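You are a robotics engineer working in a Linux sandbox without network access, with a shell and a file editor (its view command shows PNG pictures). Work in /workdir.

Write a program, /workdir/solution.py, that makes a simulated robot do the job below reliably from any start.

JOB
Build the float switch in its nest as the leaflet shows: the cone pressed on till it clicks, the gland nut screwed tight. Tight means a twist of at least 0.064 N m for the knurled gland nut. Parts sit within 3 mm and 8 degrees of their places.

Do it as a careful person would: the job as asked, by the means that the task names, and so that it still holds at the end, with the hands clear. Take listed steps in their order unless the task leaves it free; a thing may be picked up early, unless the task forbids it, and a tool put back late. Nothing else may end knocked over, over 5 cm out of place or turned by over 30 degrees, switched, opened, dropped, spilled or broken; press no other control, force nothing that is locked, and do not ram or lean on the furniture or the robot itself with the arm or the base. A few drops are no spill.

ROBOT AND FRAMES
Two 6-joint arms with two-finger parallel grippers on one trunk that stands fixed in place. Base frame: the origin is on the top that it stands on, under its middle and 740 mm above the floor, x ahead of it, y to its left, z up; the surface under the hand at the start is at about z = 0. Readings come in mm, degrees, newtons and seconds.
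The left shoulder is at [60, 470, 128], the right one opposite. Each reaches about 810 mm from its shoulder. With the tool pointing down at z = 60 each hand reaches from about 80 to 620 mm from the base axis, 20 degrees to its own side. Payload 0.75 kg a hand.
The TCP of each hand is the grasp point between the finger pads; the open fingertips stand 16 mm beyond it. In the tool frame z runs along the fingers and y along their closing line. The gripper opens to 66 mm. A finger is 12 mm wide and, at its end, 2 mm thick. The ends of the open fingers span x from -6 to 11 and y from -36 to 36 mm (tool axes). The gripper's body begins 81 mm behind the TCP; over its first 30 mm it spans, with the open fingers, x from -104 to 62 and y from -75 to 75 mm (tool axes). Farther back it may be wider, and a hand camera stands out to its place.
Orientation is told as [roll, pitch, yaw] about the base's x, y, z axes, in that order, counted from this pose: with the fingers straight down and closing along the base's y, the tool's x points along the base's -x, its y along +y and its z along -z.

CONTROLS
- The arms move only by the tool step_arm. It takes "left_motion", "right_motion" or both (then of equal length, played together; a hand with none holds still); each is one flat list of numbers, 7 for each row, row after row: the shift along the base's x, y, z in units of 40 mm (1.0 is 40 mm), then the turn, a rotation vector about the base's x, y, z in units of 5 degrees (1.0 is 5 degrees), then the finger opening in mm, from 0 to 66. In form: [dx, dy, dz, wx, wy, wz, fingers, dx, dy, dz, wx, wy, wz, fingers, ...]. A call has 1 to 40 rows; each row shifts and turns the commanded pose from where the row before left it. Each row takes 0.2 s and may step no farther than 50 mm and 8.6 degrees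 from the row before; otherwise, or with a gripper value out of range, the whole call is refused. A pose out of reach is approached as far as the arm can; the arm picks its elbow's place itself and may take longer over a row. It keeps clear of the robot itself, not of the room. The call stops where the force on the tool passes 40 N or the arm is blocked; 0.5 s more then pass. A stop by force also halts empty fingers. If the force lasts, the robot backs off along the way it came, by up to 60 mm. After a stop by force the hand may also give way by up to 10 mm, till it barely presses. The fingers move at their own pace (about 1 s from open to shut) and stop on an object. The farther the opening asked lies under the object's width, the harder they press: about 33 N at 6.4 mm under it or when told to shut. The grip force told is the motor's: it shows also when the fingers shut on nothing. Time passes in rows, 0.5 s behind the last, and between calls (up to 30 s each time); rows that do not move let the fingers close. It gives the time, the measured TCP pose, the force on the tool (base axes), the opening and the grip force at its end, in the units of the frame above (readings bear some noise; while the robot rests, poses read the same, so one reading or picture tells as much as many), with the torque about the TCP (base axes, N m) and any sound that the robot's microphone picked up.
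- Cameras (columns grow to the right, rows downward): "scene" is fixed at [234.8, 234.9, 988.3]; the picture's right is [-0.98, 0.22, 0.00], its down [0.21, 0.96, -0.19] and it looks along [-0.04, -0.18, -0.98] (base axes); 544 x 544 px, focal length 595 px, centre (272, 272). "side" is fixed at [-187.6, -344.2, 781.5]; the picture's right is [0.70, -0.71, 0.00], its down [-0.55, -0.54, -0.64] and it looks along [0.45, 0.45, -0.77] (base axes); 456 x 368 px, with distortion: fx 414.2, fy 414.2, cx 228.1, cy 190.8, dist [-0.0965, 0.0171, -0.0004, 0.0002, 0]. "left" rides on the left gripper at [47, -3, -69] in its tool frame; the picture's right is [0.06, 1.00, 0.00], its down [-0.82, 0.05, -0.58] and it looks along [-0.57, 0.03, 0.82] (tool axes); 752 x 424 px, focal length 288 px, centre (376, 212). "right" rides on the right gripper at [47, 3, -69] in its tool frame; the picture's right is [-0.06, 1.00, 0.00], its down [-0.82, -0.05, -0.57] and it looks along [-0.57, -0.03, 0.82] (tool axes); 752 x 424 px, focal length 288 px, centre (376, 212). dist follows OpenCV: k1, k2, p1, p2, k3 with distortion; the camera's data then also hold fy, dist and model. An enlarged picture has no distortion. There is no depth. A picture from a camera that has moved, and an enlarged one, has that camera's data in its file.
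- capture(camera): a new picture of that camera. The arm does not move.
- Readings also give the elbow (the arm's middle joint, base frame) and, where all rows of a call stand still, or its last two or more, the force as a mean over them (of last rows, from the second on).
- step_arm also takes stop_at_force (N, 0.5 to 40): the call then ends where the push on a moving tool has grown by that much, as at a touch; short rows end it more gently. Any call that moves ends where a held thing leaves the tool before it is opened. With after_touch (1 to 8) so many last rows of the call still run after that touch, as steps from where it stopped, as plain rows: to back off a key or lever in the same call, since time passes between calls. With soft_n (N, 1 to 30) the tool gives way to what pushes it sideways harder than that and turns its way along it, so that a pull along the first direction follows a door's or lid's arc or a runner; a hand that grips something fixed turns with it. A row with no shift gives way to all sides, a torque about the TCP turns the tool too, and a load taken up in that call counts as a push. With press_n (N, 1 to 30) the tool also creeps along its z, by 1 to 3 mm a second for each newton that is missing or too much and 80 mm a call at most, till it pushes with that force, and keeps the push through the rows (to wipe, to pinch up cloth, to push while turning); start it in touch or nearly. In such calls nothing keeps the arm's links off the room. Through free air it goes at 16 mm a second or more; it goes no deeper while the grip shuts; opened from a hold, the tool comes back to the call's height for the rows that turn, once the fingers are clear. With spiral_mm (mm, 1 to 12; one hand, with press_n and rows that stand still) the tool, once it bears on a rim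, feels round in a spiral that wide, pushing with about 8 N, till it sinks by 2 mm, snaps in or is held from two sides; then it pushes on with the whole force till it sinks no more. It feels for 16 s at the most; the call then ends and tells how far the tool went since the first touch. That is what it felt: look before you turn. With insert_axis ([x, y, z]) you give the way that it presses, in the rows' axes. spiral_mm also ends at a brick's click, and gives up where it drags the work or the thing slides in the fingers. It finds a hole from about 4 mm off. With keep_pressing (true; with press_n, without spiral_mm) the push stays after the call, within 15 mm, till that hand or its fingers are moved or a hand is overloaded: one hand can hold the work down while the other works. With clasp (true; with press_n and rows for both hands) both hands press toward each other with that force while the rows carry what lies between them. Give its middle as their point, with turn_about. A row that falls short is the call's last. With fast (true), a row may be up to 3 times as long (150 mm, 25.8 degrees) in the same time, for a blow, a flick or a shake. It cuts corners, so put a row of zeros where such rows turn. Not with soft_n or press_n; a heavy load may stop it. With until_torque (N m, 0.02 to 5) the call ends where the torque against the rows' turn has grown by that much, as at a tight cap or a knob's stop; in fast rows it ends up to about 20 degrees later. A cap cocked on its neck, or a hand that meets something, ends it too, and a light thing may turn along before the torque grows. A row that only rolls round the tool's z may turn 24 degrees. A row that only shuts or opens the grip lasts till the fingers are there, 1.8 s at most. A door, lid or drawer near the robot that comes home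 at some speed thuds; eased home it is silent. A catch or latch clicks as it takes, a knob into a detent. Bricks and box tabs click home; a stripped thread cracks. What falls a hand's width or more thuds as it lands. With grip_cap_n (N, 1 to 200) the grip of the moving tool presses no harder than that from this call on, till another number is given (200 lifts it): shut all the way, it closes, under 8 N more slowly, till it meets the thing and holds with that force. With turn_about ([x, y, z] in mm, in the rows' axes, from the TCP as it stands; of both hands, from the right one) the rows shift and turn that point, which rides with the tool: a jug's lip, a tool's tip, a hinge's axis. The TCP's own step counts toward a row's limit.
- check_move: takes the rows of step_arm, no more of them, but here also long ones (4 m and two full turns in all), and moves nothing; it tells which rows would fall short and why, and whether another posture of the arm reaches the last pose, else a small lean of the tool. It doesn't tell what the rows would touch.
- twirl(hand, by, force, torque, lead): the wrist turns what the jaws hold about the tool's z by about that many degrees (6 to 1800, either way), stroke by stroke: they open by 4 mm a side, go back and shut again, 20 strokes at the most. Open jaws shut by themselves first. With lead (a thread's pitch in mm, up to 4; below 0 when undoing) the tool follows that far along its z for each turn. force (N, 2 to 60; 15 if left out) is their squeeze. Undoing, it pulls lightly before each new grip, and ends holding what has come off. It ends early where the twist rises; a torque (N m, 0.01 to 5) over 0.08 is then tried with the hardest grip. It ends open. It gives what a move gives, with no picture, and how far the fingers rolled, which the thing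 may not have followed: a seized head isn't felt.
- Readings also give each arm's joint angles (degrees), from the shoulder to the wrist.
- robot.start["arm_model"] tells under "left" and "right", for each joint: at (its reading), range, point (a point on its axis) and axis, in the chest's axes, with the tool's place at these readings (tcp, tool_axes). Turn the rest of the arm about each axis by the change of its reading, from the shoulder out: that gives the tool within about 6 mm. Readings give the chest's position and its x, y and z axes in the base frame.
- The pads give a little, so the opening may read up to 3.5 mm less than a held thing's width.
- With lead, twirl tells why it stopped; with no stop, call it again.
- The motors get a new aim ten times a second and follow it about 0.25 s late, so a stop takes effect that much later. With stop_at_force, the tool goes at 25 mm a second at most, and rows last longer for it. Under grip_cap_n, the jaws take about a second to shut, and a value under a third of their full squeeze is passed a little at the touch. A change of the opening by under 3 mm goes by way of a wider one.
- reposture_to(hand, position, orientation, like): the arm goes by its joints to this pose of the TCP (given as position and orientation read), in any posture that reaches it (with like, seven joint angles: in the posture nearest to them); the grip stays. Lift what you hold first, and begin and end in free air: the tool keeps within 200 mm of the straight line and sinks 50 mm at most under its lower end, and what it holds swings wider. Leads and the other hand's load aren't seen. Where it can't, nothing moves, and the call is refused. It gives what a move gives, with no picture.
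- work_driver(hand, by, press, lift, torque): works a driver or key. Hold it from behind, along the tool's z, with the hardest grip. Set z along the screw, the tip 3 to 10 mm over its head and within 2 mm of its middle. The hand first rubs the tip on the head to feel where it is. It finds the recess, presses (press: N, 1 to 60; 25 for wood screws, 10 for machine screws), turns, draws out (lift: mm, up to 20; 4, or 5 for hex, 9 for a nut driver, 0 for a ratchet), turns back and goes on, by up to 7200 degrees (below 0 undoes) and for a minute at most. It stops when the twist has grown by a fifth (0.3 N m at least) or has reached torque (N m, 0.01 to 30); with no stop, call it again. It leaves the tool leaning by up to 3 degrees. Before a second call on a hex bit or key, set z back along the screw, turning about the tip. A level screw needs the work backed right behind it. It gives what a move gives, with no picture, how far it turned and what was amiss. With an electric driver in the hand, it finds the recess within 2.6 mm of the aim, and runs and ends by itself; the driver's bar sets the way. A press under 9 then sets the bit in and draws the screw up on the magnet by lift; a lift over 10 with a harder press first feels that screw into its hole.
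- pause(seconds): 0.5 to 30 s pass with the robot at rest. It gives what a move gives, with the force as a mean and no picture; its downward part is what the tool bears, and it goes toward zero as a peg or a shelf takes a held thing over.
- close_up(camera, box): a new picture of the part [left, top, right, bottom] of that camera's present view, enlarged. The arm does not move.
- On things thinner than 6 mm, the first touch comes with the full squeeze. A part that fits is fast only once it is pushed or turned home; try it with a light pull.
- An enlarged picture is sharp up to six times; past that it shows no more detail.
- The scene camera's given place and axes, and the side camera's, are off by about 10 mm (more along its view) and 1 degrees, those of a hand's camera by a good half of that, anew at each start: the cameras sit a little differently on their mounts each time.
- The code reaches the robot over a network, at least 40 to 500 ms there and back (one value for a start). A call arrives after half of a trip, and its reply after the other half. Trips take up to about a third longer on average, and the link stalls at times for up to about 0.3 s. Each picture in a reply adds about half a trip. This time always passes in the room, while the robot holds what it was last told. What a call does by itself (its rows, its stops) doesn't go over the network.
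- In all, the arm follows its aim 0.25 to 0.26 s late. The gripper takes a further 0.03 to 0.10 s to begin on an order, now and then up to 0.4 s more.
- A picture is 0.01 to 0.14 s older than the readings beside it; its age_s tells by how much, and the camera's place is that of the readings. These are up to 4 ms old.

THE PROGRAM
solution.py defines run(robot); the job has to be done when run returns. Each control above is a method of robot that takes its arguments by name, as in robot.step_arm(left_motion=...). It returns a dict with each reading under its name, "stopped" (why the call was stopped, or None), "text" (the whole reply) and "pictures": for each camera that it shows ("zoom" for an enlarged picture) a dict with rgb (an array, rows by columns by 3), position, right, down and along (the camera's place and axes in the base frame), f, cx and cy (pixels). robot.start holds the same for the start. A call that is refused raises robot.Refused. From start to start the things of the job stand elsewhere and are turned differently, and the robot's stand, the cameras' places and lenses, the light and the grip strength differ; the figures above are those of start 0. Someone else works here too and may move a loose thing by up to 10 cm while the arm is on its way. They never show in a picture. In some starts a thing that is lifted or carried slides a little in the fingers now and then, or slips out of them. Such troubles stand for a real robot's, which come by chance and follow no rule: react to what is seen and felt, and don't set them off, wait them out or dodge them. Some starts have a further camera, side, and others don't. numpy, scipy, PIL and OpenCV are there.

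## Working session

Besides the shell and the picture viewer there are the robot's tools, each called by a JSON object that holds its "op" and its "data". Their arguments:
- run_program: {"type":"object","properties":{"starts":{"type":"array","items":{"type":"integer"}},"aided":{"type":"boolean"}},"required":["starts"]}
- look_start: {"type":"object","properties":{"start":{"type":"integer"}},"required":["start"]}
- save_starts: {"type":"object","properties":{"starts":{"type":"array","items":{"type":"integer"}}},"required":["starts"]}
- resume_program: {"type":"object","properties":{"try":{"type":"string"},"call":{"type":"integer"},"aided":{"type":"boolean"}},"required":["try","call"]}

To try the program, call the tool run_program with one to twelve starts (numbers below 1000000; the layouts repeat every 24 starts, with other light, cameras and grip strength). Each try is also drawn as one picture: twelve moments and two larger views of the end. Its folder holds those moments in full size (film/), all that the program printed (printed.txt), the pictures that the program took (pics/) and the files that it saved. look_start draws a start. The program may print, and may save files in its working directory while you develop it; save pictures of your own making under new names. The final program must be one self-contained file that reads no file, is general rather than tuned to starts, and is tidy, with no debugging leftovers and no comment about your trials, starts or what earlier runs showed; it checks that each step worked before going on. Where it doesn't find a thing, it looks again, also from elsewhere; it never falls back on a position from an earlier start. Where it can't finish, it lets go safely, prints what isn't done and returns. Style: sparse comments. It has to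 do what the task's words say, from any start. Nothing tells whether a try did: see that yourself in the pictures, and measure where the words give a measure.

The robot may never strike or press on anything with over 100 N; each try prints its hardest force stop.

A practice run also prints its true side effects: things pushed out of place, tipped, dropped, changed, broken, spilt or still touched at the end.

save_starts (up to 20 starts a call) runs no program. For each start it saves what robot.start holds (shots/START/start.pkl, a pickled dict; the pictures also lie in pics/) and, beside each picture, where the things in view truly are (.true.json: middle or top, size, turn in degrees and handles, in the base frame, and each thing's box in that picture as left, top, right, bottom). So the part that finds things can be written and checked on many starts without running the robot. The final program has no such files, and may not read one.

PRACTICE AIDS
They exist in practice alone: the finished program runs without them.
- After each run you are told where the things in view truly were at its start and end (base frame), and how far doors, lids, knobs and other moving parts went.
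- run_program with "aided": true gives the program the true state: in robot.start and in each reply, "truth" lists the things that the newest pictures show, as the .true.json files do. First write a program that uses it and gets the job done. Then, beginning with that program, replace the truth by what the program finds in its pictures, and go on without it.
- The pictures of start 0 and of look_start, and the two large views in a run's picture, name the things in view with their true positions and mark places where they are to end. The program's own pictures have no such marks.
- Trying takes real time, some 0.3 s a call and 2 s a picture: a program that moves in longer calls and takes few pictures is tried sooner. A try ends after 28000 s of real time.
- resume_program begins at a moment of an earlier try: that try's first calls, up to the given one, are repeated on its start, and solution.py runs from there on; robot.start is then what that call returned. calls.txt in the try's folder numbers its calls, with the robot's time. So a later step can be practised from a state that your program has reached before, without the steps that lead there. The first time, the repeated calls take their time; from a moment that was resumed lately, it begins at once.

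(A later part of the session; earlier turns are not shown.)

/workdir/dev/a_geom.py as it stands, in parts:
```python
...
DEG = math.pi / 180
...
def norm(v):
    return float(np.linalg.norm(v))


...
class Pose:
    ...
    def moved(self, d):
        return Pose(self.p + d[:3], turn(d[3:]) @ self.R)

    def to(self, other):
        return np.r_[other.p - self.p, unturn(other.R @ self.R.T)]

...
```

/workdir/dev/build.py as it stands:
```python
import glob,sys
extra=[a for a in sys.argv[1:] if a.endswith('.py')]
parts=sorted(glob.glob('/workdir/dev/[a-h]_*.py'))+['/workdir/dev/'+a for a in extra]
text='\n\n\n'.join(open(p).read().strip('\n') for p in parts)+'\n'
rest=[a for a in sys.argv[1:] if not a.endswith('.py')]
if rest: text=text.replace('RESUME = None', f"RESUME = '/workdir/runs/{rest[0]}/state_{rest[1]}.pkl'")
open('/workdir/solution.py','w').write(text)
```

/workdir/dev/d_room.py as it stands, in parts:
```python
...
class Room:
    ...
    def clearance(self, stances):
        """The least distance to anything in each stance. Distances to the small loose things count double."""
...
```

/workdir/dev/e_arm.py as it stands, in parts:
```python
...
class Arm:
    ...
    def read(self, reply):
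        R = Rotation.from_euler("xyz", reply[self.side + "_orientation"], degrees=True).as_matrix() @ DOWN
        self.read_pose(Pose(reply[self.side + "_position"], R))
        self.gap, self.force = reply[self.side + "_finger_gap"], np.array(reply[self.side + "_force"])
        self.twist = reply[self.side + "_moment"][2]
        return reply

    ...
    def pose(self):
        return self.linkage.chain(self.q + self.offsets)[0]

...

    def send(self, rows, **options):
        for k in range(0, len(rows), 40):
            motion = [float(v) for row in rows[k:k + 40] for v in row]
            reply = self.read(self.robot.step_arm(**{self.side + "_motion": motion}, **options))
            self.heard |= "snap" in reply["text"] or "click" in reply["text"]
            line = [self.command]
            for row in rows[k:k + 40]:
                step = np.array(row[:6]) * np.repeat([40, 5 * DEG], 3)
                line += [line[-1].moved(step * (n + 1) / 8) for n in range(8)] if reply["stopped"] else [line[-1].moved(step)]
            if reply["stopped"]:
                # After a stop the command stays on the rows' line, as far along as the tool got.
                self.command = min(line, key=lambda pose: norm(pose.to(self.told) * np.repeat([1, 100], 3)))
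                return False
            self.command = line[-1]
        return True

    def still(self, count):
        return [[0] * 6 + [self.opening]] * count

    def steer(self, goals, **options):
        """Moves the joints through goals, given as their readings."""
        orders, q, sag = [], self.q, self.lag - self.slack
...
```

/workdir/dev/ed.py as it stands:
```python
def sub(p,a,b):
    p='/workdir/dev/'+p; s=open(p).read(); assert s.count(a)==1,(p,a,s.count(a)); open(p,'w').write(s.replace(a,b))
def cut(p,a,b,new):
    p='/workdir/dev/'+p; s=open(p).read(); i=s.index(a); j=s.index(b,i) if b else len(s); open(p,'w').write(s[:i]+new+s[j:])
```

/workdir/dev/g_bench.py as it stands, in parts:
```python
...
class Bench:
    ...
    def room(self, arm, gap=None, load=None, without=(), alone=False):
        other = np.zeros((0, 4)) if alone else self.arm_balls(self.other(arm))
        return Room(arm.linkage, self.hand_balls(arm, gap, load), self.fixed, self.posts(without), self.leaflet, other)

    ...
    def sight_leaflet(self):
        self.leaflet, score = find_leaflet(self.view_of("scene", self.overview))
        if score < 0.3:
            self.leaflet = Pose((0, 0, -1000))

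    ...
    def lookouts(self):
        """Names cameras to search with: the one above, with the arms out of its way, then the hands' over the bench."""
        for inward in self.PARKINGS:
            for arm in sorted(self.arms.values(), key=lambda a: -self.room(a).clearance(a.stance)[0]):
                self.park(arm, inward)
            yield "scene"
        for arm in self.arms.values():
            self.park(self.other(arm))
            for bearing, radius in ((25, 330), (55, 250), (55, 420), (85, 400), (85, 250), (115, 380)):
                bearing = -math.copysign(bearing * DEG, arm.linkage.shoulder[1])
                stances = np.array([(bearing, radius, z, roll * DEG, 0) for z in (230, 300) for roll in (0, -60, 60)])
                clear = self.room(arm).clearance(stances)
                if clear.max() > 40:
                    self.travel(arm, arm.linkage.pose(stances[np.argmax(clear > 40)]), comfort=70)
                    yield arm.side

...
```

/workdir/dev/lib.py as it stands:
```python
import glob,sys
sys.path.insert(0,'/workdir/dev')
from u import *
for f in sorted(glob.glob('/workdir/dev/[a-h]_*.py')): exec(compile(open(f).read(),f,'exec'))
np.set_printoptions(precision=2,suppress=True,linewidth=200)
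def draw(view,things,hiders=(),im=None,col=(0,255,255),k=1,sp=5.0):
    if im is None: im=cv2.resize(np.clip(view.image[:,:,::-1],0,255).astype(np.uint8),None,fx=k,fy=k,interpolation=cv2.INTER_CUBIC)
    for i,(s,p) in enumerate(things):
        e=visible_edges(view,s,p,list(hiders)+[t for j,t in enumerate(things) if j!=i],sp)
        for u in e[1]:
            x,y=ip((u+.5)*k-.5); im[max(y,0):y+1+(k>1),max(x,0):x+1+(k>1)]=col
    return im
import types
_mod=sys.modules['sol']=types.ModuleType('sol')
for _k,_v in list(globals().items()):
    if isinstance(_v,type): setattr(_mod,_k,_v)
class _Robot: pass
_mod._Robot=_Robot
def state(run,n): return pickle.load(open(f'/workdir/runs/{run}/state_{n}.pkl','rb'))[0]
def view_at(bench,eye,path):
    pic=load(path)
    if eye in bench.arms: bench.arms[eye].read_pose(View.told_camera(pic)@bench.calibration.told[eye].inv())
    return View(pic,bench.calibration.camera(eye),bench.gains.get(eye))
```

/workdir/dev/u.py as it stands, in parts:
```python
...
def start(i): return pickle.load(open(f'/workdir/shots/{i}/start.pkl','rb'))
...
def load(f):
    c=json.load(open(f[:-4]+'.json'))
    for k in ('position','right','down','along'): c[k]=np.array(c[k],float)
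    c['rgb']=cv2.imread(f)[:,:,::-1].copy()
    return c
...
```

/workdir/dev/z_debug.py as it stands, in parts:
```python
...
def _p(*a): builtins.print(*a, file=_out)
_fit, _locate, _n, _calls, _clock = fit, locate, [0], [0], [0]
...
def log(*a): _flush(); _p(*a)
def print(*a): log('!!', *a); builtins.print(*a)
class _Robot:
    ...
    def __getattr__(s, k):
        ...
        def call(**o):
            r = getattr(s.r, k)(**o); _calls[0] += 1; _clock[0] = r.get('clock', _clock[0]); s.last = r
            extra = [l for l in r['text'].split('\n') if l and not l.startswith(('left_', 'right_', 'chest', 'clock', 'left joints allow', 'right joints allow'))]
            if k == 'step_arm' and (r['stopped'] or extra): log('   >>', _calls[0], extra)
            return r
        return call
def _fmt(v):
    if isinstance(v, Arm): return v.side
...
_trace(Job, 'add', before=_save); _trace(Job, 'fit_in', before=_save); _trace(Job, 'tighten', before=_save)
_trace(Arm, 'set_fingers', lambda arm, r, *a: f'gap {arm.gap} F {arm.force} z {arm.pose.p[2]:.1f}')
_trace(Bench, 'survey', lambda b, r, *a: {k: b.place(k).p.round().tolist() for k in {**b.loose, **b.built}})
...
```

```bash
cd /workdir; head -8 runs/025_start20/log.txt | cut -c1-220; sed -n '/== (cone)/,/== (nut)/p' runs/025_start20/log.txt | cut -c1-200 | grep -v "^settle" | head -70; grep -rh "commanded pose" runs/*/log.txt runs/*/printed.txt | sed 's/[0-9]\+/N/g' | sort | uniq -c | sort -rn | cut -c1-260 | head
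```

```text
   [1] mast sup 0.78 n 107 loc 0.00 at [ 2.76 -0.96  1.47] tilt [ 0.42 -0.07] yaw 0
   [2] fingers sup 0.84 n 150 loc 0.00 at [-3.06 -0.47 -3.34] tilt [-0.44  0.5 ] yaw 1
   [3] fingers sup 0.79 n 154 loc 0.00 at [ 4.63 -1.13  0.12] tilt [ 0.33 -0.03] yaw 0
   >> 2 ['the right upper arm leant on something, up to 19 N']
travel(left, [310.  470.2 280. ]) -> None miss [-0.7  0.8  0.5 -0.1  0.2  0.2] stance [ -0.18 250.7  279.5   -0.02  -0.2 ] #2(+1) t4
   >> 3 ['the right upper arm leant on something, up to 18 N']
travel(right, [ 310.  -469.8  280. ]) -> None miss [ -1.1   1.8 -11.5  -1.6  -0.2   0.1] stance [ -0.41 251.11 291.5    0.31   0.2 ] #3(+1) t10
   [4] nest sup 0.80 n 560 loc 0.57 at [195.   131.22   0.01] tilt [ 0.16 -0.74] yaw 46
== (cone) #167 t238
choose(cone, [-106.78  -47.02    0.  ], True) -> ((left, 3.67, 0.00), -31.37)  #167(+0) t238
choose(cone, [-106.78  -47.02    0.  ], False) -> ((right, 4.71, 0.21), 33.00)  #167(+0) t238
travel(left, [310.  470.2 280. ]) -> None miss [ 1.71 -1.82 -1.34  0.43  0.67  0.06] stance [  0.42 248.3  281.34  -0.48  -0.67] #168(+1) t244
travel(right, [162.76  87.65 139.93]) -> None miss [13.46  4.65 10.73  0.12  0.14 -1.72] stance [ 80.82 559.97 129.2  -29.1  -24.  ] #169(+1) t252
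   [57] fingers sup 0.61 n 213 loc 0.00 at [ 0.04 -0.05  0.02] tilt [ 0.15 -0.02] yaw -0
   [58] nest sup 0.62 n 227 loc 0.78 at [186.61 136.66  -1.46] tilt [ 1.49 -1.07] yaw 46
travel(right, [175.99 110.65 111.67]) -> None miss [0.35 0.41 6.49 3.47 1.09 1.36] stance [ 78.73 591.46 105.18 139.96  10.63] #172(+1) t260
   [59] nest sup 0.79 n 201 loc 0.86 at [195.16 129.     1.66] tilt [-0.09 -0.19] yaw 47
travel(right, [212.71  83.62 103.89]) -> None miss [ 1.73 10.64 -2.35 -1.04  2.09  2.91] stance [  74.45  563.39  106.23 -147.37   24.3 ] #175(+2) t272
   [60] nest sup 0.75 n 262 loc 0.81 at [199.73 127.05   3.96] tilt [ 0.04 -0.55] yaw 45
practise(right) -> None  #176(+8) t272
choose(cone, [-107.01  -47.04    0.  ], False) -> ((right, 4.71, 0.21), 33.19)  #176(+0) t272
travel(right, [-107.01  -51.83  104.17]) -> None miss [ 3.59  3.9  -1.17  2.29  0.04 -0.41] stance [112.39 447.83 105.34 158.02   9.71] #178(+2) t291
   [61] cone sup 0.85 n 182 loc 0.89 at [-112.14  -42.86    0.57] tilt [ 0.27 -0.33] yaw 0
   [62] cone sup 0.84 n 214 loc 0.95 at [-110.8   -45.93    0.43] tilt [ 0.08 -0.13] yaw 0
set_fingers(0) -> None gap 13.7 F [ 3.4 -6.3  0.5] z 67.4 #188(+1) t301
pick(cone, False) -> False gap 13.7 offsets [ 0.51  0.19  0.38 -2.76  1.74  1.93] #189(+22) t303
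pick(cone) -> False gap 13.7 offsets [ 0.51  0.19  0.38 -2.76  1.74  1.93] #189(+22) t303
   [63] cone sup 0.85 n 122 loc 0.00 at [-9.82 -0.41 66.62] tilt [11.49  0.39] yaw 91
choose(cone, [   0. -210.    0.]) -> ((right, 3.49, 0.00), -218.02)  #190(+0) t303
choose(cone, [  35. -280.    0.]) -> ((right, 2.79, 0.00), -218.02)  #190(+0) t303
set_down(right) FAILED there is no room to set the cone down #190 t303
add(cone) FAILED there is no room to set the cone down #190 t303
!! Mishap: there is no room to set the cone down. Trying again.
   [64] cone sup 0.87 n 121 loc 0.00 at [-9.83 -0.42 66.64] tilt [11.49  0.46] yaw 91
choose(cone, [   0. -210.    0.]) -> ((right, 3.49, 0.00), -218.02)  #192(+0) t306
choose(cone, [  35. -280.    0.]) -> ((right, 2.79, 0.00), -218.02)  #192(+0) t306
set_down(right) FAILED there is no room to set the cone down #192 t306
back_off() FAILED there is no room to set the cone down #192 t306
!! Mishap: there is no room to set the cone down. Trying again.
   [65] cone sup 0.87 n 122 loc 0.00 at [-9.88 -0.42 66.62] tilt [11.56  0.48] yaw 91
choose(cone, [   0. -210.    0.]) -> ((right, 3.49, 0.00), -218.02)  #194(+0) t308
choose(cone, [  35. -280.    0.]) -> ((right, 2.79, 0.00), -218.02)  #194(+0) t308
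travel(right, [ 36.2  136.44  92.25]) -> None miss [-4.1  -1.38  5.63 -0.78  0.82  0.36] stance [  91.86  607.94   86.62 -161.81   12.07] #196(+2) t324
   [66] cone sup 0.74 n 121 loc 0.00 at [-10.09  -0.38  66.61] tilt [11.64  0.44] yaw 90
set_fingers(19.90) -> None gap 19.6 F [ -0.3 -10.1   1.1] z 67.1 #200(+1) t329
   [67] cone sup 0.80 n 148 loc 0.87 at [ 34.48 139.88   1.33] tilt [-0.01 -0.14] yaw 20
set_down(right) -> None  #202(+9) t331
back_off() -> None  #202(+10) t331
== (cone) #202 t331
choose(cone, [ 34.38 139.76   0.  ], True) -> ((left, 0.52, 0.00), 72.91)  #202(+0) t331
travel(right, [ 310.  -469.8  280. ]) -> None miss [ 3.46 -2.12 -3.74 -3.71  2.24 -0.75] stance [  0.49 246.54 283.74   0.33  -2.26] #204(+2) t342
travel(left, [ 35.68 140.51 104.  ]) -> None miss [ 2.82 -0.24  0.91 -0.25  0.48 -0.06] stance [-94.71 330.56 103.09 124.77  -0.54] #205(+1) t347
   [68] cone sup 0.79 n 214 loc 0.89 at [ 33.85 138.45   2.05] tilt [0.17 0.05] yaw 20
   [69] cone sup 0.79 n 259 loc 0.92 at [ 33.52 138.85   1.94] tilt [0.23 0.04] yaw 20
set_fingers(0) -> None gap 13.7 F [-0.2  0.2  5.2] z 67.7 #214(+1) t356
pick(cone) -> True gap 13.7 offsets [ 0.68 -0.21  0.05 -1.26  1.33 -0.52] #215(+13) t358
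== (left) #215 t358
travel(left, [195.63 127.48 168.86]) -> None miss [ 1.62  2.88 -0.78  0.4   0.11  0.43] stance [-68.81 370.67 169.64 128.34  -0.  ] #216(+1) t362
   [70] cone sup 0.79 n 188 loc 0.00 at [ 1.86 -0.25 66.06] tilt [-0.45  0.13] yaw -170
   [70] cup sup 0.00 n 0 loc 0.00 at [194.61 125.89   8.  ] tilt [0. 0.] yaw 50
   [70] nest sup 0.79 n 105 loc 0.00 at [194.34 126.78  -0.61] tilt [-0.05 -0.05] yaw 45
landmark(left, ., cone, [194.61 125.89  50.  ]) -> [194.33 126.76  49.69]  #217(+0) t362
   [71] cone sup 0.75 n 190 loc 0.00 at [ 1.83 -0.19 66.02] tilt [-0.41  0.04] yaw -170
   [71] cup sup 0.00 n 0 loc 0.00 at [194.33 126.76   7.69] tilt [0. 0.] yaw 50
   [71] nest sup 0.82 n 146 loc 0.00 at [194.58 126.93  -1.09] tilt [-0.06 -0.07] yaw 45
landmark(left, ., cone, [194.33 126.76  49.69]) -> [194.55 126.9   49.46]  #226(+0) t372
line_up(left, [194.33 126.76  49.69]) -> [194.55 126.9   49.46] gap 13.7 F [-0.3  0.7 -4.5] foot [193.79 127.29  61.24] tilt [0.13 0.02] #233(+16) t380
   >> 236 ['heard: snap']
   [72] cone sup 0.77 n 165 loc 0.00 at [ 1.79 -0.03 66.  ] tilt [-0.38 -0.05] yaw -170
insert(left, [194.55 126.9   49.46]) -> True gap 13.7 F [ 2.8 -7.6  0.7] foot [194.72 126.3   51.37] tilt [-0.04 -0.01] #237(+4) t385
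set_fingers(19.90) -> None gap 19.6 F [ 2.9 -7.5  0.4] z 116.3 #238(+1) t387
travel(left, [206.61 146.67 172.  ]) -> None miss [ 1.32 -0.33 -1.52  0.06 -0.29  0.17] stance [-65.79 354.36 173.52 125.63   0.2 ] #240(+1) t390
   [73] cup sup 0.00 n 0 loc 0.00 at [194.61 125.89   8.  ] tilt [0. 0.] yaw 50
   [73] nest sup 0.84 n 173 loc 0.00 at [195.04 127.    -0.75] tilt [-0.06  0.03] yaw 45
landmark(left, ., cone, [194.61 125.89  50.  ]) -> [195.02 127.01  49.62]  #241(+0) t390
   [74] cone sup 0.85 n 231 loc 0.00 at [194.9  126.63  50.89] tilt [ 0.21 -0.11] yaw 50
inspect(left, cone) -> True  #241(+2) t390
fit_in(left) -> None  #241(+26) t390
      1 touch  tN p [N.N  N.N  N.N] tilt [-N.N -N.N] qN -N.N lag [N. N. N. N. N. N.] F [-N.N  N.N -N.N] Mz N.N gap N.N ["stopped in row N (left hand): the force on the tool changed by as much as was asked; the commanded pose now lies on the row's line, as far 
      1    >> N ['stopped in row N (left hand): the torque grew by the amount asked; the commanded pose is now the measured one']
```

```bash
cd /workdir; cat > dev/t21.py <<'EOF'
exec(open('/workdir/dev/lib.py').read())
import pickle
class R:
    def __init__(s, st): s.start=st
for i in range(24):
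    st=pickle.load(open(f'/workdir/shots/{i}/start.pkl','rb'))
    b=Bench(R(st)); b.sight_leaflet()
    out=[]
    for a in b.arms.values():
        r=b.room(a,alone=True)
        out.append((a.side,a.stance/[DEG,1,1,DEG,DEG], r.clearance(a.stance).round(), b.room(a).clearance(a.stance).round()))
    print(i,b.leaflet.p[:2].round(),round(b.leaflet.yaw/DEG),*[f'{s} {st.round()} {c} {d}' for s,st,c,d in out])
EOF
python3 dev/t21.py
```

```text
0 [ -60. -186.] 134 left [-54. 486. 245.  54.   0.] [81.] [81.] right [ 40. 377. 215. -40.   0.] [46.] [46.]
1 [-200.  -32.] 86 left [-49. 345. 297.  49.   0.] [198.] [151.] right [ 53. 475. 242. -53.   0.] [123.] [123.]
2 [354. -68.] -148 left [-10. 249. 274.  10.   0.] [182.] [182.] right [ 64. 534. 197. -64.   1.] [-5.] [-5.]
3 [-62. 204.] 46 left [-52. 453. 254.  52.   0.] [25.] [25.] right [ 51. 420. 252. -51.   0.] [244.] [91.]
4 [-198.  100.] 94 left [-42. 432. 214.  42.   0.] [278.] [159.] right [ 51. 425. 214. -51.   1.] [299.] [159.]
5 [-76. 220.] 41 left [-37. 300. 324.  37.   0.] [23.] [23.] right [ 55. 511. 212. -55.   0.] [61.] [61.]
6 [-140.  108.] 54 left [-51. 419. 214.  51.   1.] [131.] [101.] right [ 52. 447. 244. -52.   1.] [210.] [101.]
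7 [-174. -146.] 97 left [  0. 336. 204.  -0.   1.] [217.] [217.] right [  1. 285. 335.  -1.   1.] [123.] [123.]
8 [-136. -246.] 138 left [ -0. 336. 204.   0.   1.] [217.] [217.] right [  4. 273. 310.  -4.   0.] [24.] [24.]
9 [406.  14.] -138 left [  0. 303. 259.  -0.   1.] [221.] [221.] right [  0. 336. 204.   0.   0.] [196.] [196.]
10 [-190.   -6.] 90 left [-64. 525. 213.  64.   0.] [14.] [14.] right [ 15. 239. 336. -15.   0.] [118.] [118.]
11 [190. 288.] 40 left [-40. 379. 254.  40.   0.] [112.] [112.] right [ 62. 472. 236. -62.   0.] [146.] [133.]
12 [-182. -146.] 94 left [-64. 527. 212.  64.   1.] [6.] [6.] right [  9. 318. 298.  -9.   0.] [194.] [194.]
13 [-212.   88.] 83 left [-49. 361. 275.  49.   0.] [210.] [158.] right [ 52. 451. 214. -52.   0.] [263.] [158.]
14 [408. -20.] -136 left [-36. 282. 335.  36.   0.] [125.] [125.] right [ 64. 525. 212. -64.   0.] [15.] [15.]
15 [-66. 190.] 50 left [-50. 385. 292.  50.   0.] [49.] [49.] right [ 52. 443. 214. -52.   0.] [292.] [149.]
16 [-204.   48.] 88 left [ -8. 280. 340.   8.   0.] [115.] [115.] right [ -0. 336. 205.   0.   1.] [217.] [217.]
17 [-202.  -62.] 88 left [-53. 476. 214.  53.   0.] [180.] [135.] right [ 49. 361. 269. -49.   0.] [249.] [135.]
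18 [-212.  -88.] 90 left [-42. 429. 214.  42.   0.] [294.] [184.] right [ 51. 406. 240. -51.   0.] [261.] [184.]
19 [252. -22.] -146 left [ -8. 260. 342.   8.   0.] [109.] [109.] right [  0. 336. 205.  -0.   1.] [172.] [172.]
20 [ 300. -130.] -142 left [ -7. 354. 281.   7.   1.] [222.] [222.] right [ 64. 526. 223. -64.  -0.] [-8.] [-8.]
21 [-200.  -74.] 95 left [ -0. 337. 288.   0.   1.] [215.] [215.] right [ 31. 305. 293. -31.   0.] [192.] [192.]
22 [-146.  152.] 43 left [-62. 483. 267.  62.   0.] [43.] [43.] right [ 29. 300. 309. -29.   0.] [180.] [180.]
23 [-180.   52.] 90 left [-38. 333. 297.  38.   1.] [198.] [192.] right [ 54. 489. 213. -54.   0.] [137.] [137.]
```

View /workdir/runs/025_start20/film.png

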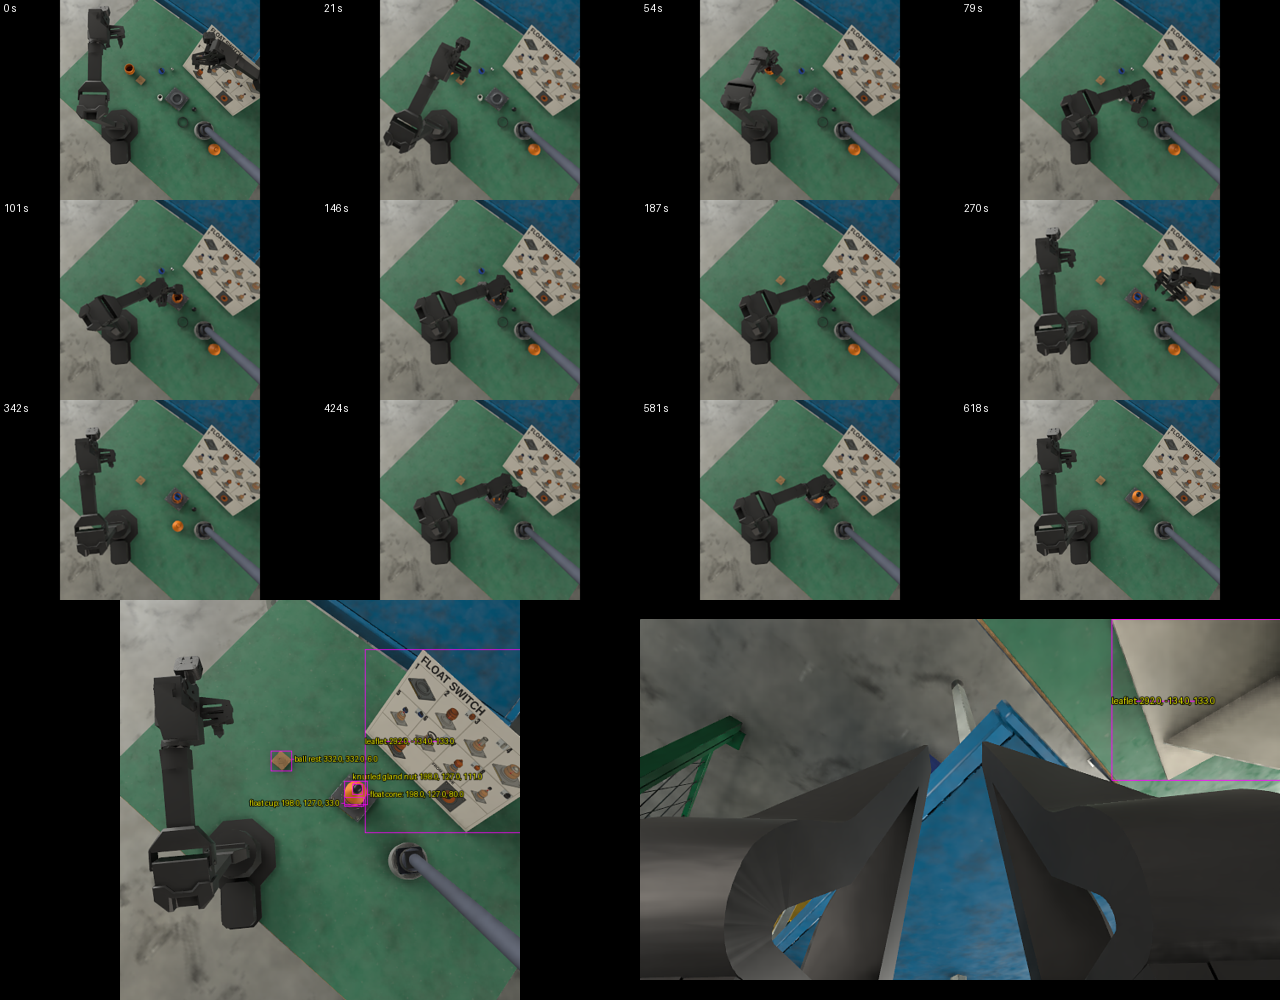

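```bash
cd /workdir; cat > /tmp/p.py <<'EOF'
exec(open('/workdir/dev/ed.py').read())
sub('g_bench.py', "key=lambda a: -self.room(a).clearance(a.stance)[0])", "key=lambda a: self.room(a).clearance(a.stance)[0])")
cut('e_arm.py', "    def send(self", "    def still(self", '''    def send(self, rows, **options):
        for k in range(0, len(rows), 40):
            sag = self.lag - self.slack - self.strain
            motion = [float(v) for row in rows[k:k + 40] for v in row]
            reply = self.read(self.robot.step_arm(**{self.side + "_motion": motion}, **options))
            self.heard |= "snap" in reply["text"] or "click" in reply["text"]
            line = [self.command]
            for row in rows[k:k + 40]:
                step = np.array(row[:6]) * np.repeat([40, 5 * DEG], 3)
                line += [line[-1].moved(step * (n + 1) / 8) for n in range(8)] if reply["stopped"] else [line[-1].moved(step)]
            if not reply["stopped"]:
                self.command = line[-1]
                continue
            # A stop leaves the command where the tool is, or on the rows' line as far along as the tool got.
            nearest = min(line, key=lambda pose: norm(pose.to(self.told) * np.repeat([1, 100], 3)))
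            self.command = nearest if "row's line" in reply["text"] else self.told
            self.slack, self.strain = self.lag - sag, np.zeros(6)
            return False
        return True

''')
sub('e_arm.py', '''        self.twist = reply[self.side + "_moment"][2]
''', '''        self.twist, self.squeeze = reply[self.side + "_moment"][2], reply[self.side + "_gripper_force"]
''')
sub('z_debug.py', '''            if k == 'step_arm' and (r['stopped'] or extra): log('   >>', _calls[0], extra)
''', '''            if k == 'step_arm' and (r['stopped'] or extra): log('   >>', _calls[0], extra)
            if k == 'step_arm' and r.get('truth'):
                _p('       T', *[f"{t['name'].split()[-1]} z{t['centre'][2]:.1f} y{t.get('yaw', 0):.1f} t{t.get('tilt', 0):.1f}" for t in r['truth'] if t['name'].split()[-1] in ('cup', 'cone', 'nut', 'carrier')])
''')
sub('z_debug.py', "f'gap {arm.gap} F {arm.force} z {arm.pose.p[2]:.1f}')", "f'gap {arm.gap} sq {arm.squeeze} F {arm.force} z {arm.pose.p[2]:.1f}')")
EOF
python3 /tmp/p.py; grep -rh "commanded pose" runs/*/log.txt runs/*/printed.txt | grep -o "stopped in.*" | sed 's/[0-9]\+/N/g' | sort | uniq -c; python3 dev/build.py z_debug.py 025_start20 272; ls runs/025_start20/state*
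```

```text
      1 stopped in row N (left hand): the force on the tool changed by as much as was asked; the commanded pose now lies on the row's line, as far along as the tool got"]
      1 stopped in row N (left hand): the torque grew by the amount asked; the commanded pose is now the measured one']
runs/025_start20/state_111.pkl
runs/025_start20/state_120.pkl
runs/025_start20/state_138.pkl
runs/025_start20/state_149.pkl
runs/025_start20/state_167.pkl
runs/025_start20/state_202.pkl
runs/025_start20/state_215.pkl
runs/025_start20/state_24.pkl
runs/025_start20/state_241.pkl
runs/025_start20/state_250.pkl
runs/025_start20/state_272.pkl
runs/025_start20/state_42.pkl
runs/025_start20/state_67.pkl
runs/025_start20/state_76.pkl
runs/025_start20/state_89.pkl
runs/025_start20/state_98.pkl
```

{"op": "resume_program", "data": {"try": "025_start20", "call": 272, "aided": true}}

```text
start 20: the program ran to its end; ended at 603 s after 98 calls; force stops 0; side effects: none; picture: runs/026_start20/film.png
truly, at the start (base frame, mm): float cup middle [400.0, 392.0, 25.0], turned -139.0 degrees; ball guide middle [208.0, 226.0, 25.0], turned -116.0 degrees; steel ball middle [384.0, 135.0, 10.0], turned 48.0 degrees; microswitch carrier middle [380.0, 200.0, 13.0], turned 28.0 degrees; float gasket middle [58.0, 108.0, 4.0], turned -97.0 degrees; float cone middle [-107.0, -45.0, 30.0], turned 77.0 degrees; knurled gland nut middle [126.0, 34.0, 11.0], turned -170.0 degrees; leaflet middle [293.0, -134.0, 133.0], turned -143.0 degrees; ball rest middle [332.0, 332.0, 6.0], turned -135.0 degrees
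truly, at the end (base frame, mm): float cup middle [198.0, 127.0, 33.0], turned 157.0 degrees; ball guide middle [197.0, 127.0, 36.0], turned -131.0 degrees; steel ball middle [198.0, 127.0, 21.0], turned 24.0 degrees; microswitch carrier middle [198.0, 127.0, 66.0], turned -133.0 degrees; float gasket middle [198.0, 127.0, 46.0], turned -80.0 degrees; float cone middle [198.0, 127.0, 80.0], turned 122.0 degrees; knurled gland nut middle [198.0, 127.0, 111.0], turned -160.0 degrees; ball rest middle [332.0, 332.0, 6.0], turned -135.0 degrees; leaflet middle [292.0, -134.0, 133.0], turned -143.0 degrees
```

```bash
cd /workdir; cut -c1-150 runs/026_start20/log.txt | grep -v "^settle\|^   \[\|^landmark" | awk '/^       T/{t=$0; next} {print $0 " |" t; t=""}' | sed 's/  */ /g; s/lag \[[^]]*\]//' | cut -c1-190
```

```text
== () #272 t0 |
travel(left, [194.58 126.01 158.55]) -> None miss [-2.1 -0.12 -1.17 -0.7 0.33 -0.24] stance [-68.33 370.22 159.72 154.93 -0.72] #273(+1) t444 | T cup z33.0 y162.0 t0.0 carrier z66.0 y-128.0 
set_fingers(0) -> None gap 23.6 sq 32.8 F [-1.8 2.8 0.8] z 127.4 #279(+1) t451 | T cup z33.0 y162.0 t0.0 carrier z66.0 y-128.0 t0.0 cone z80.0 y127.0 t0.0 nut z120.0 y-161.0 t0.0
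bear(14) -> True z 127.1 F [ 3. -6.1 19.6] Mz 0.03 q6 -154  #280(+1) t452 | T cup z33.0 y162.0 t0.0 carrier z65.0 y-128.0 t0.0 cone z80.0 y127.0 t0.0 nut z119.0 y-161.0 t0.0
bear(14, 5.41) -> True z 125.6 F [-0.1 -1.4 14.6] Mz 0.05 q6 155  #281(+1) t456 | T cup z33.0 y161.0 t1.0 carrier z66.0 y-129.0 t1.0 cone z80.0 y126.0 t1.0 nut z118.0 y-111.0 t1.0
bear(0) -> True z 126.0 F [-0.8 2.7 -3.4] Mz -0.03 q6 156  #282(+1) t458 | T cup z33.0 y161.0 t1.0 carrier z66.0 y-129.0 t1.0 cone z81.0 y126.0 t1.0 nut z119.0 y-111.0 t1.0
turn_nut(left) -> False #282(+3) t458 |
set_fingers(34.40) -> None gap 34.6 sq 0.0 F [-1.6 3. -2.6] z 126.6 #283(+1) t460 | T cup z33.0 y161.0 t0.0 carrier z66.0 y-129.0 t0.0 cone z80.0 y126.0 t0.0 nut z118.0 y-111.0 t0.0
bear(0, -5.41) -> True z 127.1 F [-3.1 5.8 -4.3] Mz -0.05 q6 -154  #284(+1) t463 | T cup z33.0 y161.0 t0.0 carrier z66.0 y-129.0 t0.0 cone z80.0 y126.0 t0.0 nut z118.0 y-111.0 t0.0
set_fingers(0) -> None gap 23.4 sq 32.8 F [-1.5 5.8 -0.9] z 128.1 #286(+1) t466 | T cup z33.0 y161.0 t1.0 carrier z66.0 y-129.0 t1.0 cone z81.0 y126.0 t1.0 nut z119.0 y-111.0 t1.0
bear(14) -> True z 127.7 F [ 1.3 -1.8 16.3] Mz 0.02 q6 -154  #287(+1) t468 | T cup z33.0 y161.0 t0.0 carrier z65.0 y-129.0 t0.0 cone z80.0 y126.0 t0.0 nut z118.0 y-111.0 t0.0
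bear(14, 5.41) -> True z 124.9 F [-1.3 4.2 11.3] Mz 0.1 q6 156  #288(+1) t472 | T cup z33.0 y161.0 t1.0 carrier z66.0 y-129.0 t1.0 cone z81.0 y126.0 t1.0 nut z117.0 y-58.0 t1.0
bear(0) -> True z 126.2 F [-3.3 7.6 0.6] Mz -0.01 q6 156  #289(+1) t474 | T cup z35.0 y161.0 t1.0 carrier z67.0 y-129.0 t1.0 cone z82.0 y126.0 t1.0 nut z119.0 y-58.0 t1.0
turn_nut(left) -> False #289(+3) t474 |
set_fingers(34.40) -> None gap 34.6 sq 0.1 F [-1.7 3.4 -2.9] z 126.5 #290(+1) t476 | T cup z33.0 y161.0 t0.0 carrier z66.0 y-129.0 t0.0 cone z80.0 y126.0 t0.0 nut z117.0 y-58.0 t0.0
bear(0, -5.41) -> True z 127.9 F [-0.5 0.8 -0.4] Mz -0.06 q6 -154  #291(+1) t479 | T cup z33.0 y161.0 t0.0 carrier z66.0 y-129.0 t0.0 cone z80.0 y126.0 t0.0 nut z117.0 y-58.0 t0.0
set_fingers(0) -> None gap 23.6 sq 33.1 F [ 0.1 -1.8 7.2] z 126.1 #294(+1) t483 | T cup z33.0 y161.0 t0.0 carrier z65.0 y-129.0 t0.0 cone z80.0 y126.0 t0.0 nut z117.0 y-58.0 t0.0
bear(14) -> True z 125.4 F [ 1.7 -4.7 23.6] Mz 0.02 q6 -155  #295(+1) t485 | T cup z33.0 y161.0 t0.0 carrier z65.0 y-129.0 t0.0 cone z80.0 y126.0 t0.0 nut z117.0 y-58.0 t0.0
bear(14, 5.42) -> True z 123.4 F [-1.5 0.9 13.3] Mz 0.02 q6 156  #296(+1) t489 | T cup z33.0 y160.0 t1.0 carrier z66.0 y-130.0 t1.0 cone z80.0 y125.0 t1.0 nut z116.0 y-10.0 t1.0
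bear(0) -> True z 125.7 F [-3.3 8.8 -4.1] Mz -0.01 q6 156  #297(+1) t491 | T cup z36.0 y161.0 t1.0 carrier z68.0 y-130.0 t1.0 cone z83.0 y125.0 t1.0 nut z118.0 y-10.0 t1.0
turn_nut(left) -> False #297(+3) t491 |
set_fingers(34.40) -> None gap 34.6 sq 0.0 F [-1.3 6.1 -2. ] z 125.9 #298(+1) t492 | T cup z33.0 y160.0 t0.0 carrier z66.0 y-130.0 t0.0 cone z80.0 y125.0 t0.0 nut z116.0 y-10.0 t0.0
bear(0, -5.41) -> True z 126.1 F [-1. 3.9 -1. ] Mz -0.04 q6 -154  #299(+1) t496 | T cup z33.0 y160.0 t0.0 carrier z66.0 y-130.0 t0.0 cone z80.0 y125.0 t0.0 nut z116.0 y-10.0 t0.0
set_fingers(0) -> None gap 23.8 sq 33.3 F [ 4.1 -7.6 0.7] z 123.7 #304(+1) t501 | T cup z33.0 y160.0 t0.0 carrier z66.0 y-130.0 t0.0 cone z81.0 y125.0 t0.0 nut z116.0 y-10.0 t0.0
bear(14) -> True z 122.9 F [ 3.1 -6.9 22.6] Mz 0.0 q6 -155  #305(+1) t503 | T cup z33.0 y160.0 t0.0 carrier z65.0 y-130.0 t0.0 cone z80.0 y125.0 t0.0 nut z115.0 y-10.0 t0.0
bear(14, 5.41) -> True z 121.2 F [ 0.6 -1.3 12.5] Mz 0.04 q6 156  #306(+1) t507 | T cup z33.0 y161.0 t1.0 carrier z66.0 y-130.0 t1.0 cone z81.0 y126.0 t1.0 nut z115.0 y37.0 t1.0
bear(0) -> True z 121.7 F [-2.4 5. -0.4] Mz -0.01 q6 156  #307(+1) t509 | T cup z34.0 y161.0 t1.0 carrier z66.0 y-130.0 t1.0 cone z81.0 y126.0 t1.0 nut z115.0 y37.0 t1.0
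turn_nut(left) -> False #307(+3) t509 |
set_fingers(34.40) -> None gap 34.6 sq 0.0 F [ 0.1 2.3 -3.5] z 122.2 #308(+1) t510 | T cup z33.0 y161.0 t0.0 carrier z66.0 y-130.0 t0.0 cone z80.0 y126.0 t0.0 nut z114.0 y37.0 t0.0
bear(0, -5.41) -> True z 122.7 F [-0.2 1.4 -2.4] Mz -0.02 q6 -154  #309(+1) t514 | T cup z33.0 y161.0 t0.0 carrier z66.0 y-130.0 t0.0 cone z80.0 y126.0 t0.0 nut z114.0 y37.0 t0.0
set_fingers(0) -> None gap 23.8 sq 32.8 F [ 0.1 -1. 8. ] z 124.4 #313(+1) t519 | T cup z33.0 y161.0 t0.0 carrier z65.0 y-130.0 t0.0 cone z80.0 y126.0 t0.0 nut z114.0 y37.0 t0.0
bear(14) -> True z 124.1 F [ 1.1 -2.8 21. ] Mz 0.01 q6 -154  #314(+1) t520 | T cup z33.0 y161.0 t0.0 carrier z65.0 y-130.0 t0.0 cone z80.0 y126.0 t0.0 nut z114.0 y37.0 t0.0
bear(14, 5.41) -> True z 121.4 F [ 0.3 -1.6 15. ] Mz 0.09 q6 156  #315(+1) t525 | T cup z33.0 y161.0 t1.0 carrier z66.0 y-130.0 t1.0 cone z80.0 y125.0 t1.0 nut z113.0 y84.0 t1.0
bear(0) -> True z 122.1 F [-1.7 4. -4.1] Mz -0.03 q6 156  #316(+1) t526 | T cup z34.0 y161.0 t1.0 carrier z66.0 y-130.0 t1.0 cone z81.0 y126.0 t1.0 nut z114.0 y84.0 t1.0
turn_nut(left) -> False #316(+3) t526 |
set_fingers(34.40) -> None gap 34.7 sq 0.0 F [-1.4 4.8 -3.9] z 122.5 #317(+1) t528 | T cup z33.0 y161.0 t0.0 carrier z66.0 y-130.0 t0.0 cone z80.0 y126.0 t0.0 nut z113.0 y84.0 t0.0
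bear(0, -5.41) -> True z 123.9 F [-0.9 5.7 -3.6] Mz -0.03 q6 -154  #318(+1) t532 | T cup z33.0 y161.0 t0.0 carrier z66.0 y-130.0 t0.0 cone z80.0 y126.0 t0.0 nut z113.0 y84.0 t0.0
set_fingers(0) -> None gap 23.8 sq 33.0 F [-0.2 2.4 3.2] z 120.6 #321(+1) t535 | T cup z33.0 y161.0 t0.0 carrier z65.0 y-130.0 t0.0 cone z80.0 y126.0 t0.0 nut z113.0 y84.0 t0.0
bear(14) -> True z 120.4 F [ 1.5 -5.4 21.9] Mz 0.04 q6 -154  #322(+1) t537 | T cup z33.0 y161.0 t0.0 carrier z65.0 y-130.0 t0.0 cone z80.0 y126.0 t0.0 nut z113.0 y84.0 t0.0
bear(14, 5.41) -> True z 118.4 F [-0.8 2.6 12.8] Mz 0.04 q6 156  #323(+1) t541 | T cup z33.0 y161.0 t1.0 carrier z66.0 y-130.0 t1.0 cone z81.0 y126.0 t1.0 nut z112.0 y131.0 t1.0
bear(0) -> True z 118.8 F [-0.6 4.1 -4.3] Mz 0.03 q6 156  #324(+1) t542 | T cup z34.0 y161.0 t1.0 carrier z66.0 y-130.0 t1.0 cone z81.0 y126.0 t1.0 nut z112.0 y131.0 t1.0
turn_nut(left) -> False #324(+3) t542 |
set_fingers(34.40) -> None gap 34.7 sq 0.0 F [-1.6 4.2 -3. ] z 119.3 #325(+1) t544 | T cup z33.0 y161.0 t0.0 carrier z66.0 y-130.0 t0.0 cone z80.0 y126.0 t0.0 nut z112.0 y131.0 t0.0
bear(0, -5.41) -> True z 119.6 F [ 0.7 -0.5 -2. ] Mz -0.02 q6 -154  #326(+1) t548 | T cup z33.0 y161.0 t0.0 carrier z66.0 y-130.0 t0.0 cone z80.0 y126.0 t0.0 nut z112.0 y131.0 t0.0
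set_fingers(0) -> None gap 23.8 sq 32.9 F [0. 1. 3.6] z 121.9 #332(+1) t555 | T cup z33.0 y161.0 t0.0 carrier z66.0 y-130.0 t0.0 cone z80.0 y126.0 t0.0 nut z112.0 y131.0 t0.0
bear(14) -> True z 121.6 F [ 3.9 -8.7 22.1] Mz 0.01 q6 -155  #333(+1) t556 | T cup z33.0 y161.0 t0.0 carrier z65.0 y-130.0 t0.0 cone z80.0 y126.0 t0.0 nut z112.0 y131.0 t0.0
bear(14, 3.37) -> True z 120.5 F [ 1.7 -1. 16.1] Mz 0.04 q6 38  #334(+1) t560 | T cup z33.0 y160.0 t0.0 carrier z65.0 y-130.0 t0.0 cone z80.0 y125.0 t0.0 nut z111.0 y-62.0 t0.0
bear(20) -> True z 120.3 F [ 3.1 -6.6 23.5] Mz 0.06 q6 38  #335(+1) t561 | T cup z33.0 y160.0 t1.0 carrier z65.0 y-130.0 t1.0 cone z80.0 y125.0 t1.0 nut z111.0 y-62.0 t1.0
 twist 0.02 lag6 0.49 | T cup z33.0 y160.0 t1.0 carrier z65.0 y-130.0 t1.0 cone z80.0 y125.0 t1.0 nut z111.0 y-66.0 t1.0
 twist 0.04 lag6 0.34 | T cup z33.0 y160.0 t1.0 carrier z65.0 y-130.0 t1.0 cone z80.0 y125.0 t1.0 nut z111.0 y-69.0 t1.0
 twist 0.03 lag6 0.72 | T cup z33.0 y160.0 t1.0 carrier z66.0 y-130.0 t1.0 cone z80.0 y125.0 t1.0 nut z111.0 y-72.0 t1.0
 twist 0.05 lag6 0.48 | T cup z33.0 y160.0 t1.0 carrier z66.0 y-130.0 t1.0 cone z80.0 y125.0 t1.0 nut z111.0 y-76.0 t1.0
 twist 0.01 lag6 0.26 | T cup z33.0 y160.0 t1.0 carrier z66.0 y-130.0 t1.0 cone z80.0 y125.0 t1.0 nut z111.0 y-80.0 t1.0
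 twist 0.06 lag6 0.73 | T cup z33.0 y160.0 t1.0 carrier z66.0 y-130.0 t1.0 cone z80.0 y125.0 t1.0 nut z111.0 y-83.0 t1.0
 twist 0.03 lag6 0.40 | T cup z33.0 y160.0 t1.0 carrier z66.0 y-130.0 t1.0 cone z80.0 y125.0 t1.0 nut z111.0 y-87.0 t1.0
 twist 0.05 lag6 0.09 | T cup z33.0 y160.0 t1.0 carrier z66.0 y-131.0 t1.0 cone z80.0 y125.0 t1.0 nut z111.0 y-91.0 t1.0
 twist 0.04 lag6 0.03 | T cup z33.0 y160.0 t1.0 carrier z66.0 y-131.0 t1.0 cone z80.0 y125.0 t1.0 nut z111.0 y-94.0 t1.0
 twist 0.09 lag6 0.56 | T cup z33.0 y160.0 t1.0 carrier z66.0 y-131.0 t1.0 cone z80.0 y125.0 t1.0 nut z111.0 y-97.0 t1.0
 twist 0.04 lag6 0.45 | T cup z33.0 y160.0 t1.0 carrier z66.0 y-131.0 t1.0 cone z80.0 y125.0 t1.0 nut z111.0 y-101.0 t1.0
 twist 0.1 lag6 0.46 | T cup z33.0 y160.0 t1.0 carrier z66.0 y-131.0 t1.0 cone z80.0 y125.0 t1.0 nut z111.0 y-104.0 t1.0
 twist 0.0 lag6 0.45 | T cup z33.0 y160.0 t1.0 carrier z66.0 y-131.0 t1.0 cone z80.0 y125.0 t1.0 nut z111.0 y-108.0 t1.0
 twist 0.05 lag6 0.45 | T cup z33.0 y160.0 t1.0 carrier z66.0 y-131.0 t1.0 cone z80.0 y125.0 t1.0 nut z111.0 y-111.0 t1.0
 twist 0.08 lag6 0.65 | T cup z33.0 y160.0 t1.0 carrier z66.0 y-131.0 t1.0 cone z80.0 y125.0 t1.0 nut z111.0 y-115.0 t1.0
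 twist -0.01 lag6 0.15 | T cup z33.0 y160.0 t1.0 carrier z66.0 y-131.0 t1.0 cone z80.0 y125.0 t1.0 nut z111.0 y-118.0 t1.0
 twist 0.03 lag6 0.26 | T cup z33.0 y160.0 t1.0 carrier z66.0 y-131.0 t1.0 cone z80.0 y125.0 t1.0 nut z111.0 y-122.0 t1.0
 twist 0.06 lag6 0.33 | T cup z33.0 y160.0 t1.0 carrier z66.0 y-131.0 t1.0 cone z81.0 y125.0 t1.0 nut z111.0 y-125.0 t1.0
 twist 0.11 lag6 0.85 | T cup z33.0 y160.0 t1.0 carrier z66.0 y-131.0 t1.0 cone z81.0 y125.0 t1.0 nut z111.0 y-128.0 t1.0
 twist 0.12 lag6 1.20 | T cup z33.0 y160.0 t1.0 carrier z66.0 y-131.0 t1.0 cone z81.0 y125.0 t1.0 nut z111.0 y-132.0 t1.0
 twist 0.02 lag6 0.56 | T cup z33.0 y160.0 t1.0 carrier z66.0 y-131.0 t1.0 cone z81.0 y125.0 t1.0 nut z111.0 y-136.0 t1.0
 twist 0.1 lag6 1.00 | T cup z33.0 y160.0 t1.0 carrier z66.0 y-131.0 t1.0 cone z81.0 y124.0 t1.0 nut z111.0 y-139.0 t1.0
 twist 0.03 lag6 0.78 | T cup z33.0 y159.0 t1.0 carrier z66.0 y-131.0 t1.0 cone z81.0 y124.0 t1.0 nut z111.0 y-143.0 t1.0
 twist 0.09 lag6 0.87 | T cup z33.0 y159.0 t1.0 carrier z66.0 y-131.0 t1.0 cone z81.0 y124.0 t1.0 nut z111.0 y-146.0 t1.0
 twist 0.12 lag6 1.24 | T cup z33.0 y159.0 t1.0 carrier z66.0 y-131.0 t1.0 cone z81.0 y124.0 t1.0 nut z111.0 y-149.0 t1.0
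 twist 0.14 lag6 1.02 | T cup z33.0 y159.0 t1.0 carrier z66.0 y-132.0 t1.0 cone z81.0 y124.0 t1.0 nut z111.0 y-153.0 t1.0
 twist 0.16 lag6 1.38 | T cup z33.0 y158.0 t1.0 carrier z66.0 y-132.0 t1.0 cone z81.0 y123.0 t1.0 nut z111.0 y-156.0 t1.0
 twist 0.18 lag6 1.37 | T cup z33.0 y158.0 t1.0 carrier z66.0 y-132.0 t1.0 cone z81.0 y123.0 t1.0 nut z111.0 y-160.0 t1.0
bear(0) -> True z 119.2 F [-1.3 6.5 -5.6] Mz -0.06 q6 136  #364(+1) t588 | T cup z34.0 y157.0 t1.0 carrier z67.0 y-133.0 t1.0 cone z82.0 y122.0 t1.0 nut z112.0 y-160.0 t1.0
turn_nut(left) -> True #364(+32) t588 |
set_fingers(34.40) -> None gap 34.9 sq 0.1 F [ 0.2 3.3 -2.9] z 119.6 #365(+1) t590 | T cup z33.0 y157.0 t0.0 carrier z66.0 y-133.0 t0.0 cone z80.0 y122.0 t0.0 nut z111.0 y-160.0 t0.0
travel(left, [173.8 138.01 184. ]) -> None miss [ 0.24 0.37 -1.26 0.35 -0.04 -0. ] stance [ -71.15 351.41 185.26 -138.85 0.14] #367(+1) t594 | T cup z33.0 y157.0 t0.0 carrier z66.0 y-133.0 t
inspect(left, nut) -> True #368(+2) t594 |
tighten() -> None #368(+96) t594 |
set_fingers(42.90) -> None gap 42.8 sq 0.1 F [ 0.9 -0.2 -5.9] z 186.4 #369(+1) t596 | T cup z33.0 y157.0 t0.0 carrier z66.0 y-133.0 t0.0 cone z80.0 y122.0 t0.0 nut z111.0 y-160.0 t0.0
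back_off() -> None #369(+1) t596 |
travel(left, [310. 470.2 280. ]) -> None miss [ 0.22 -1.79 0.23 -0.1 0.8 -0.05] stance [ 0.41 249.79 279.77 -0.36 -0.8 ] #370(+1) t603 | T cup z33.0 y157.0 t0.0 carrier z66.0 y-133.0 t0.0 co
```

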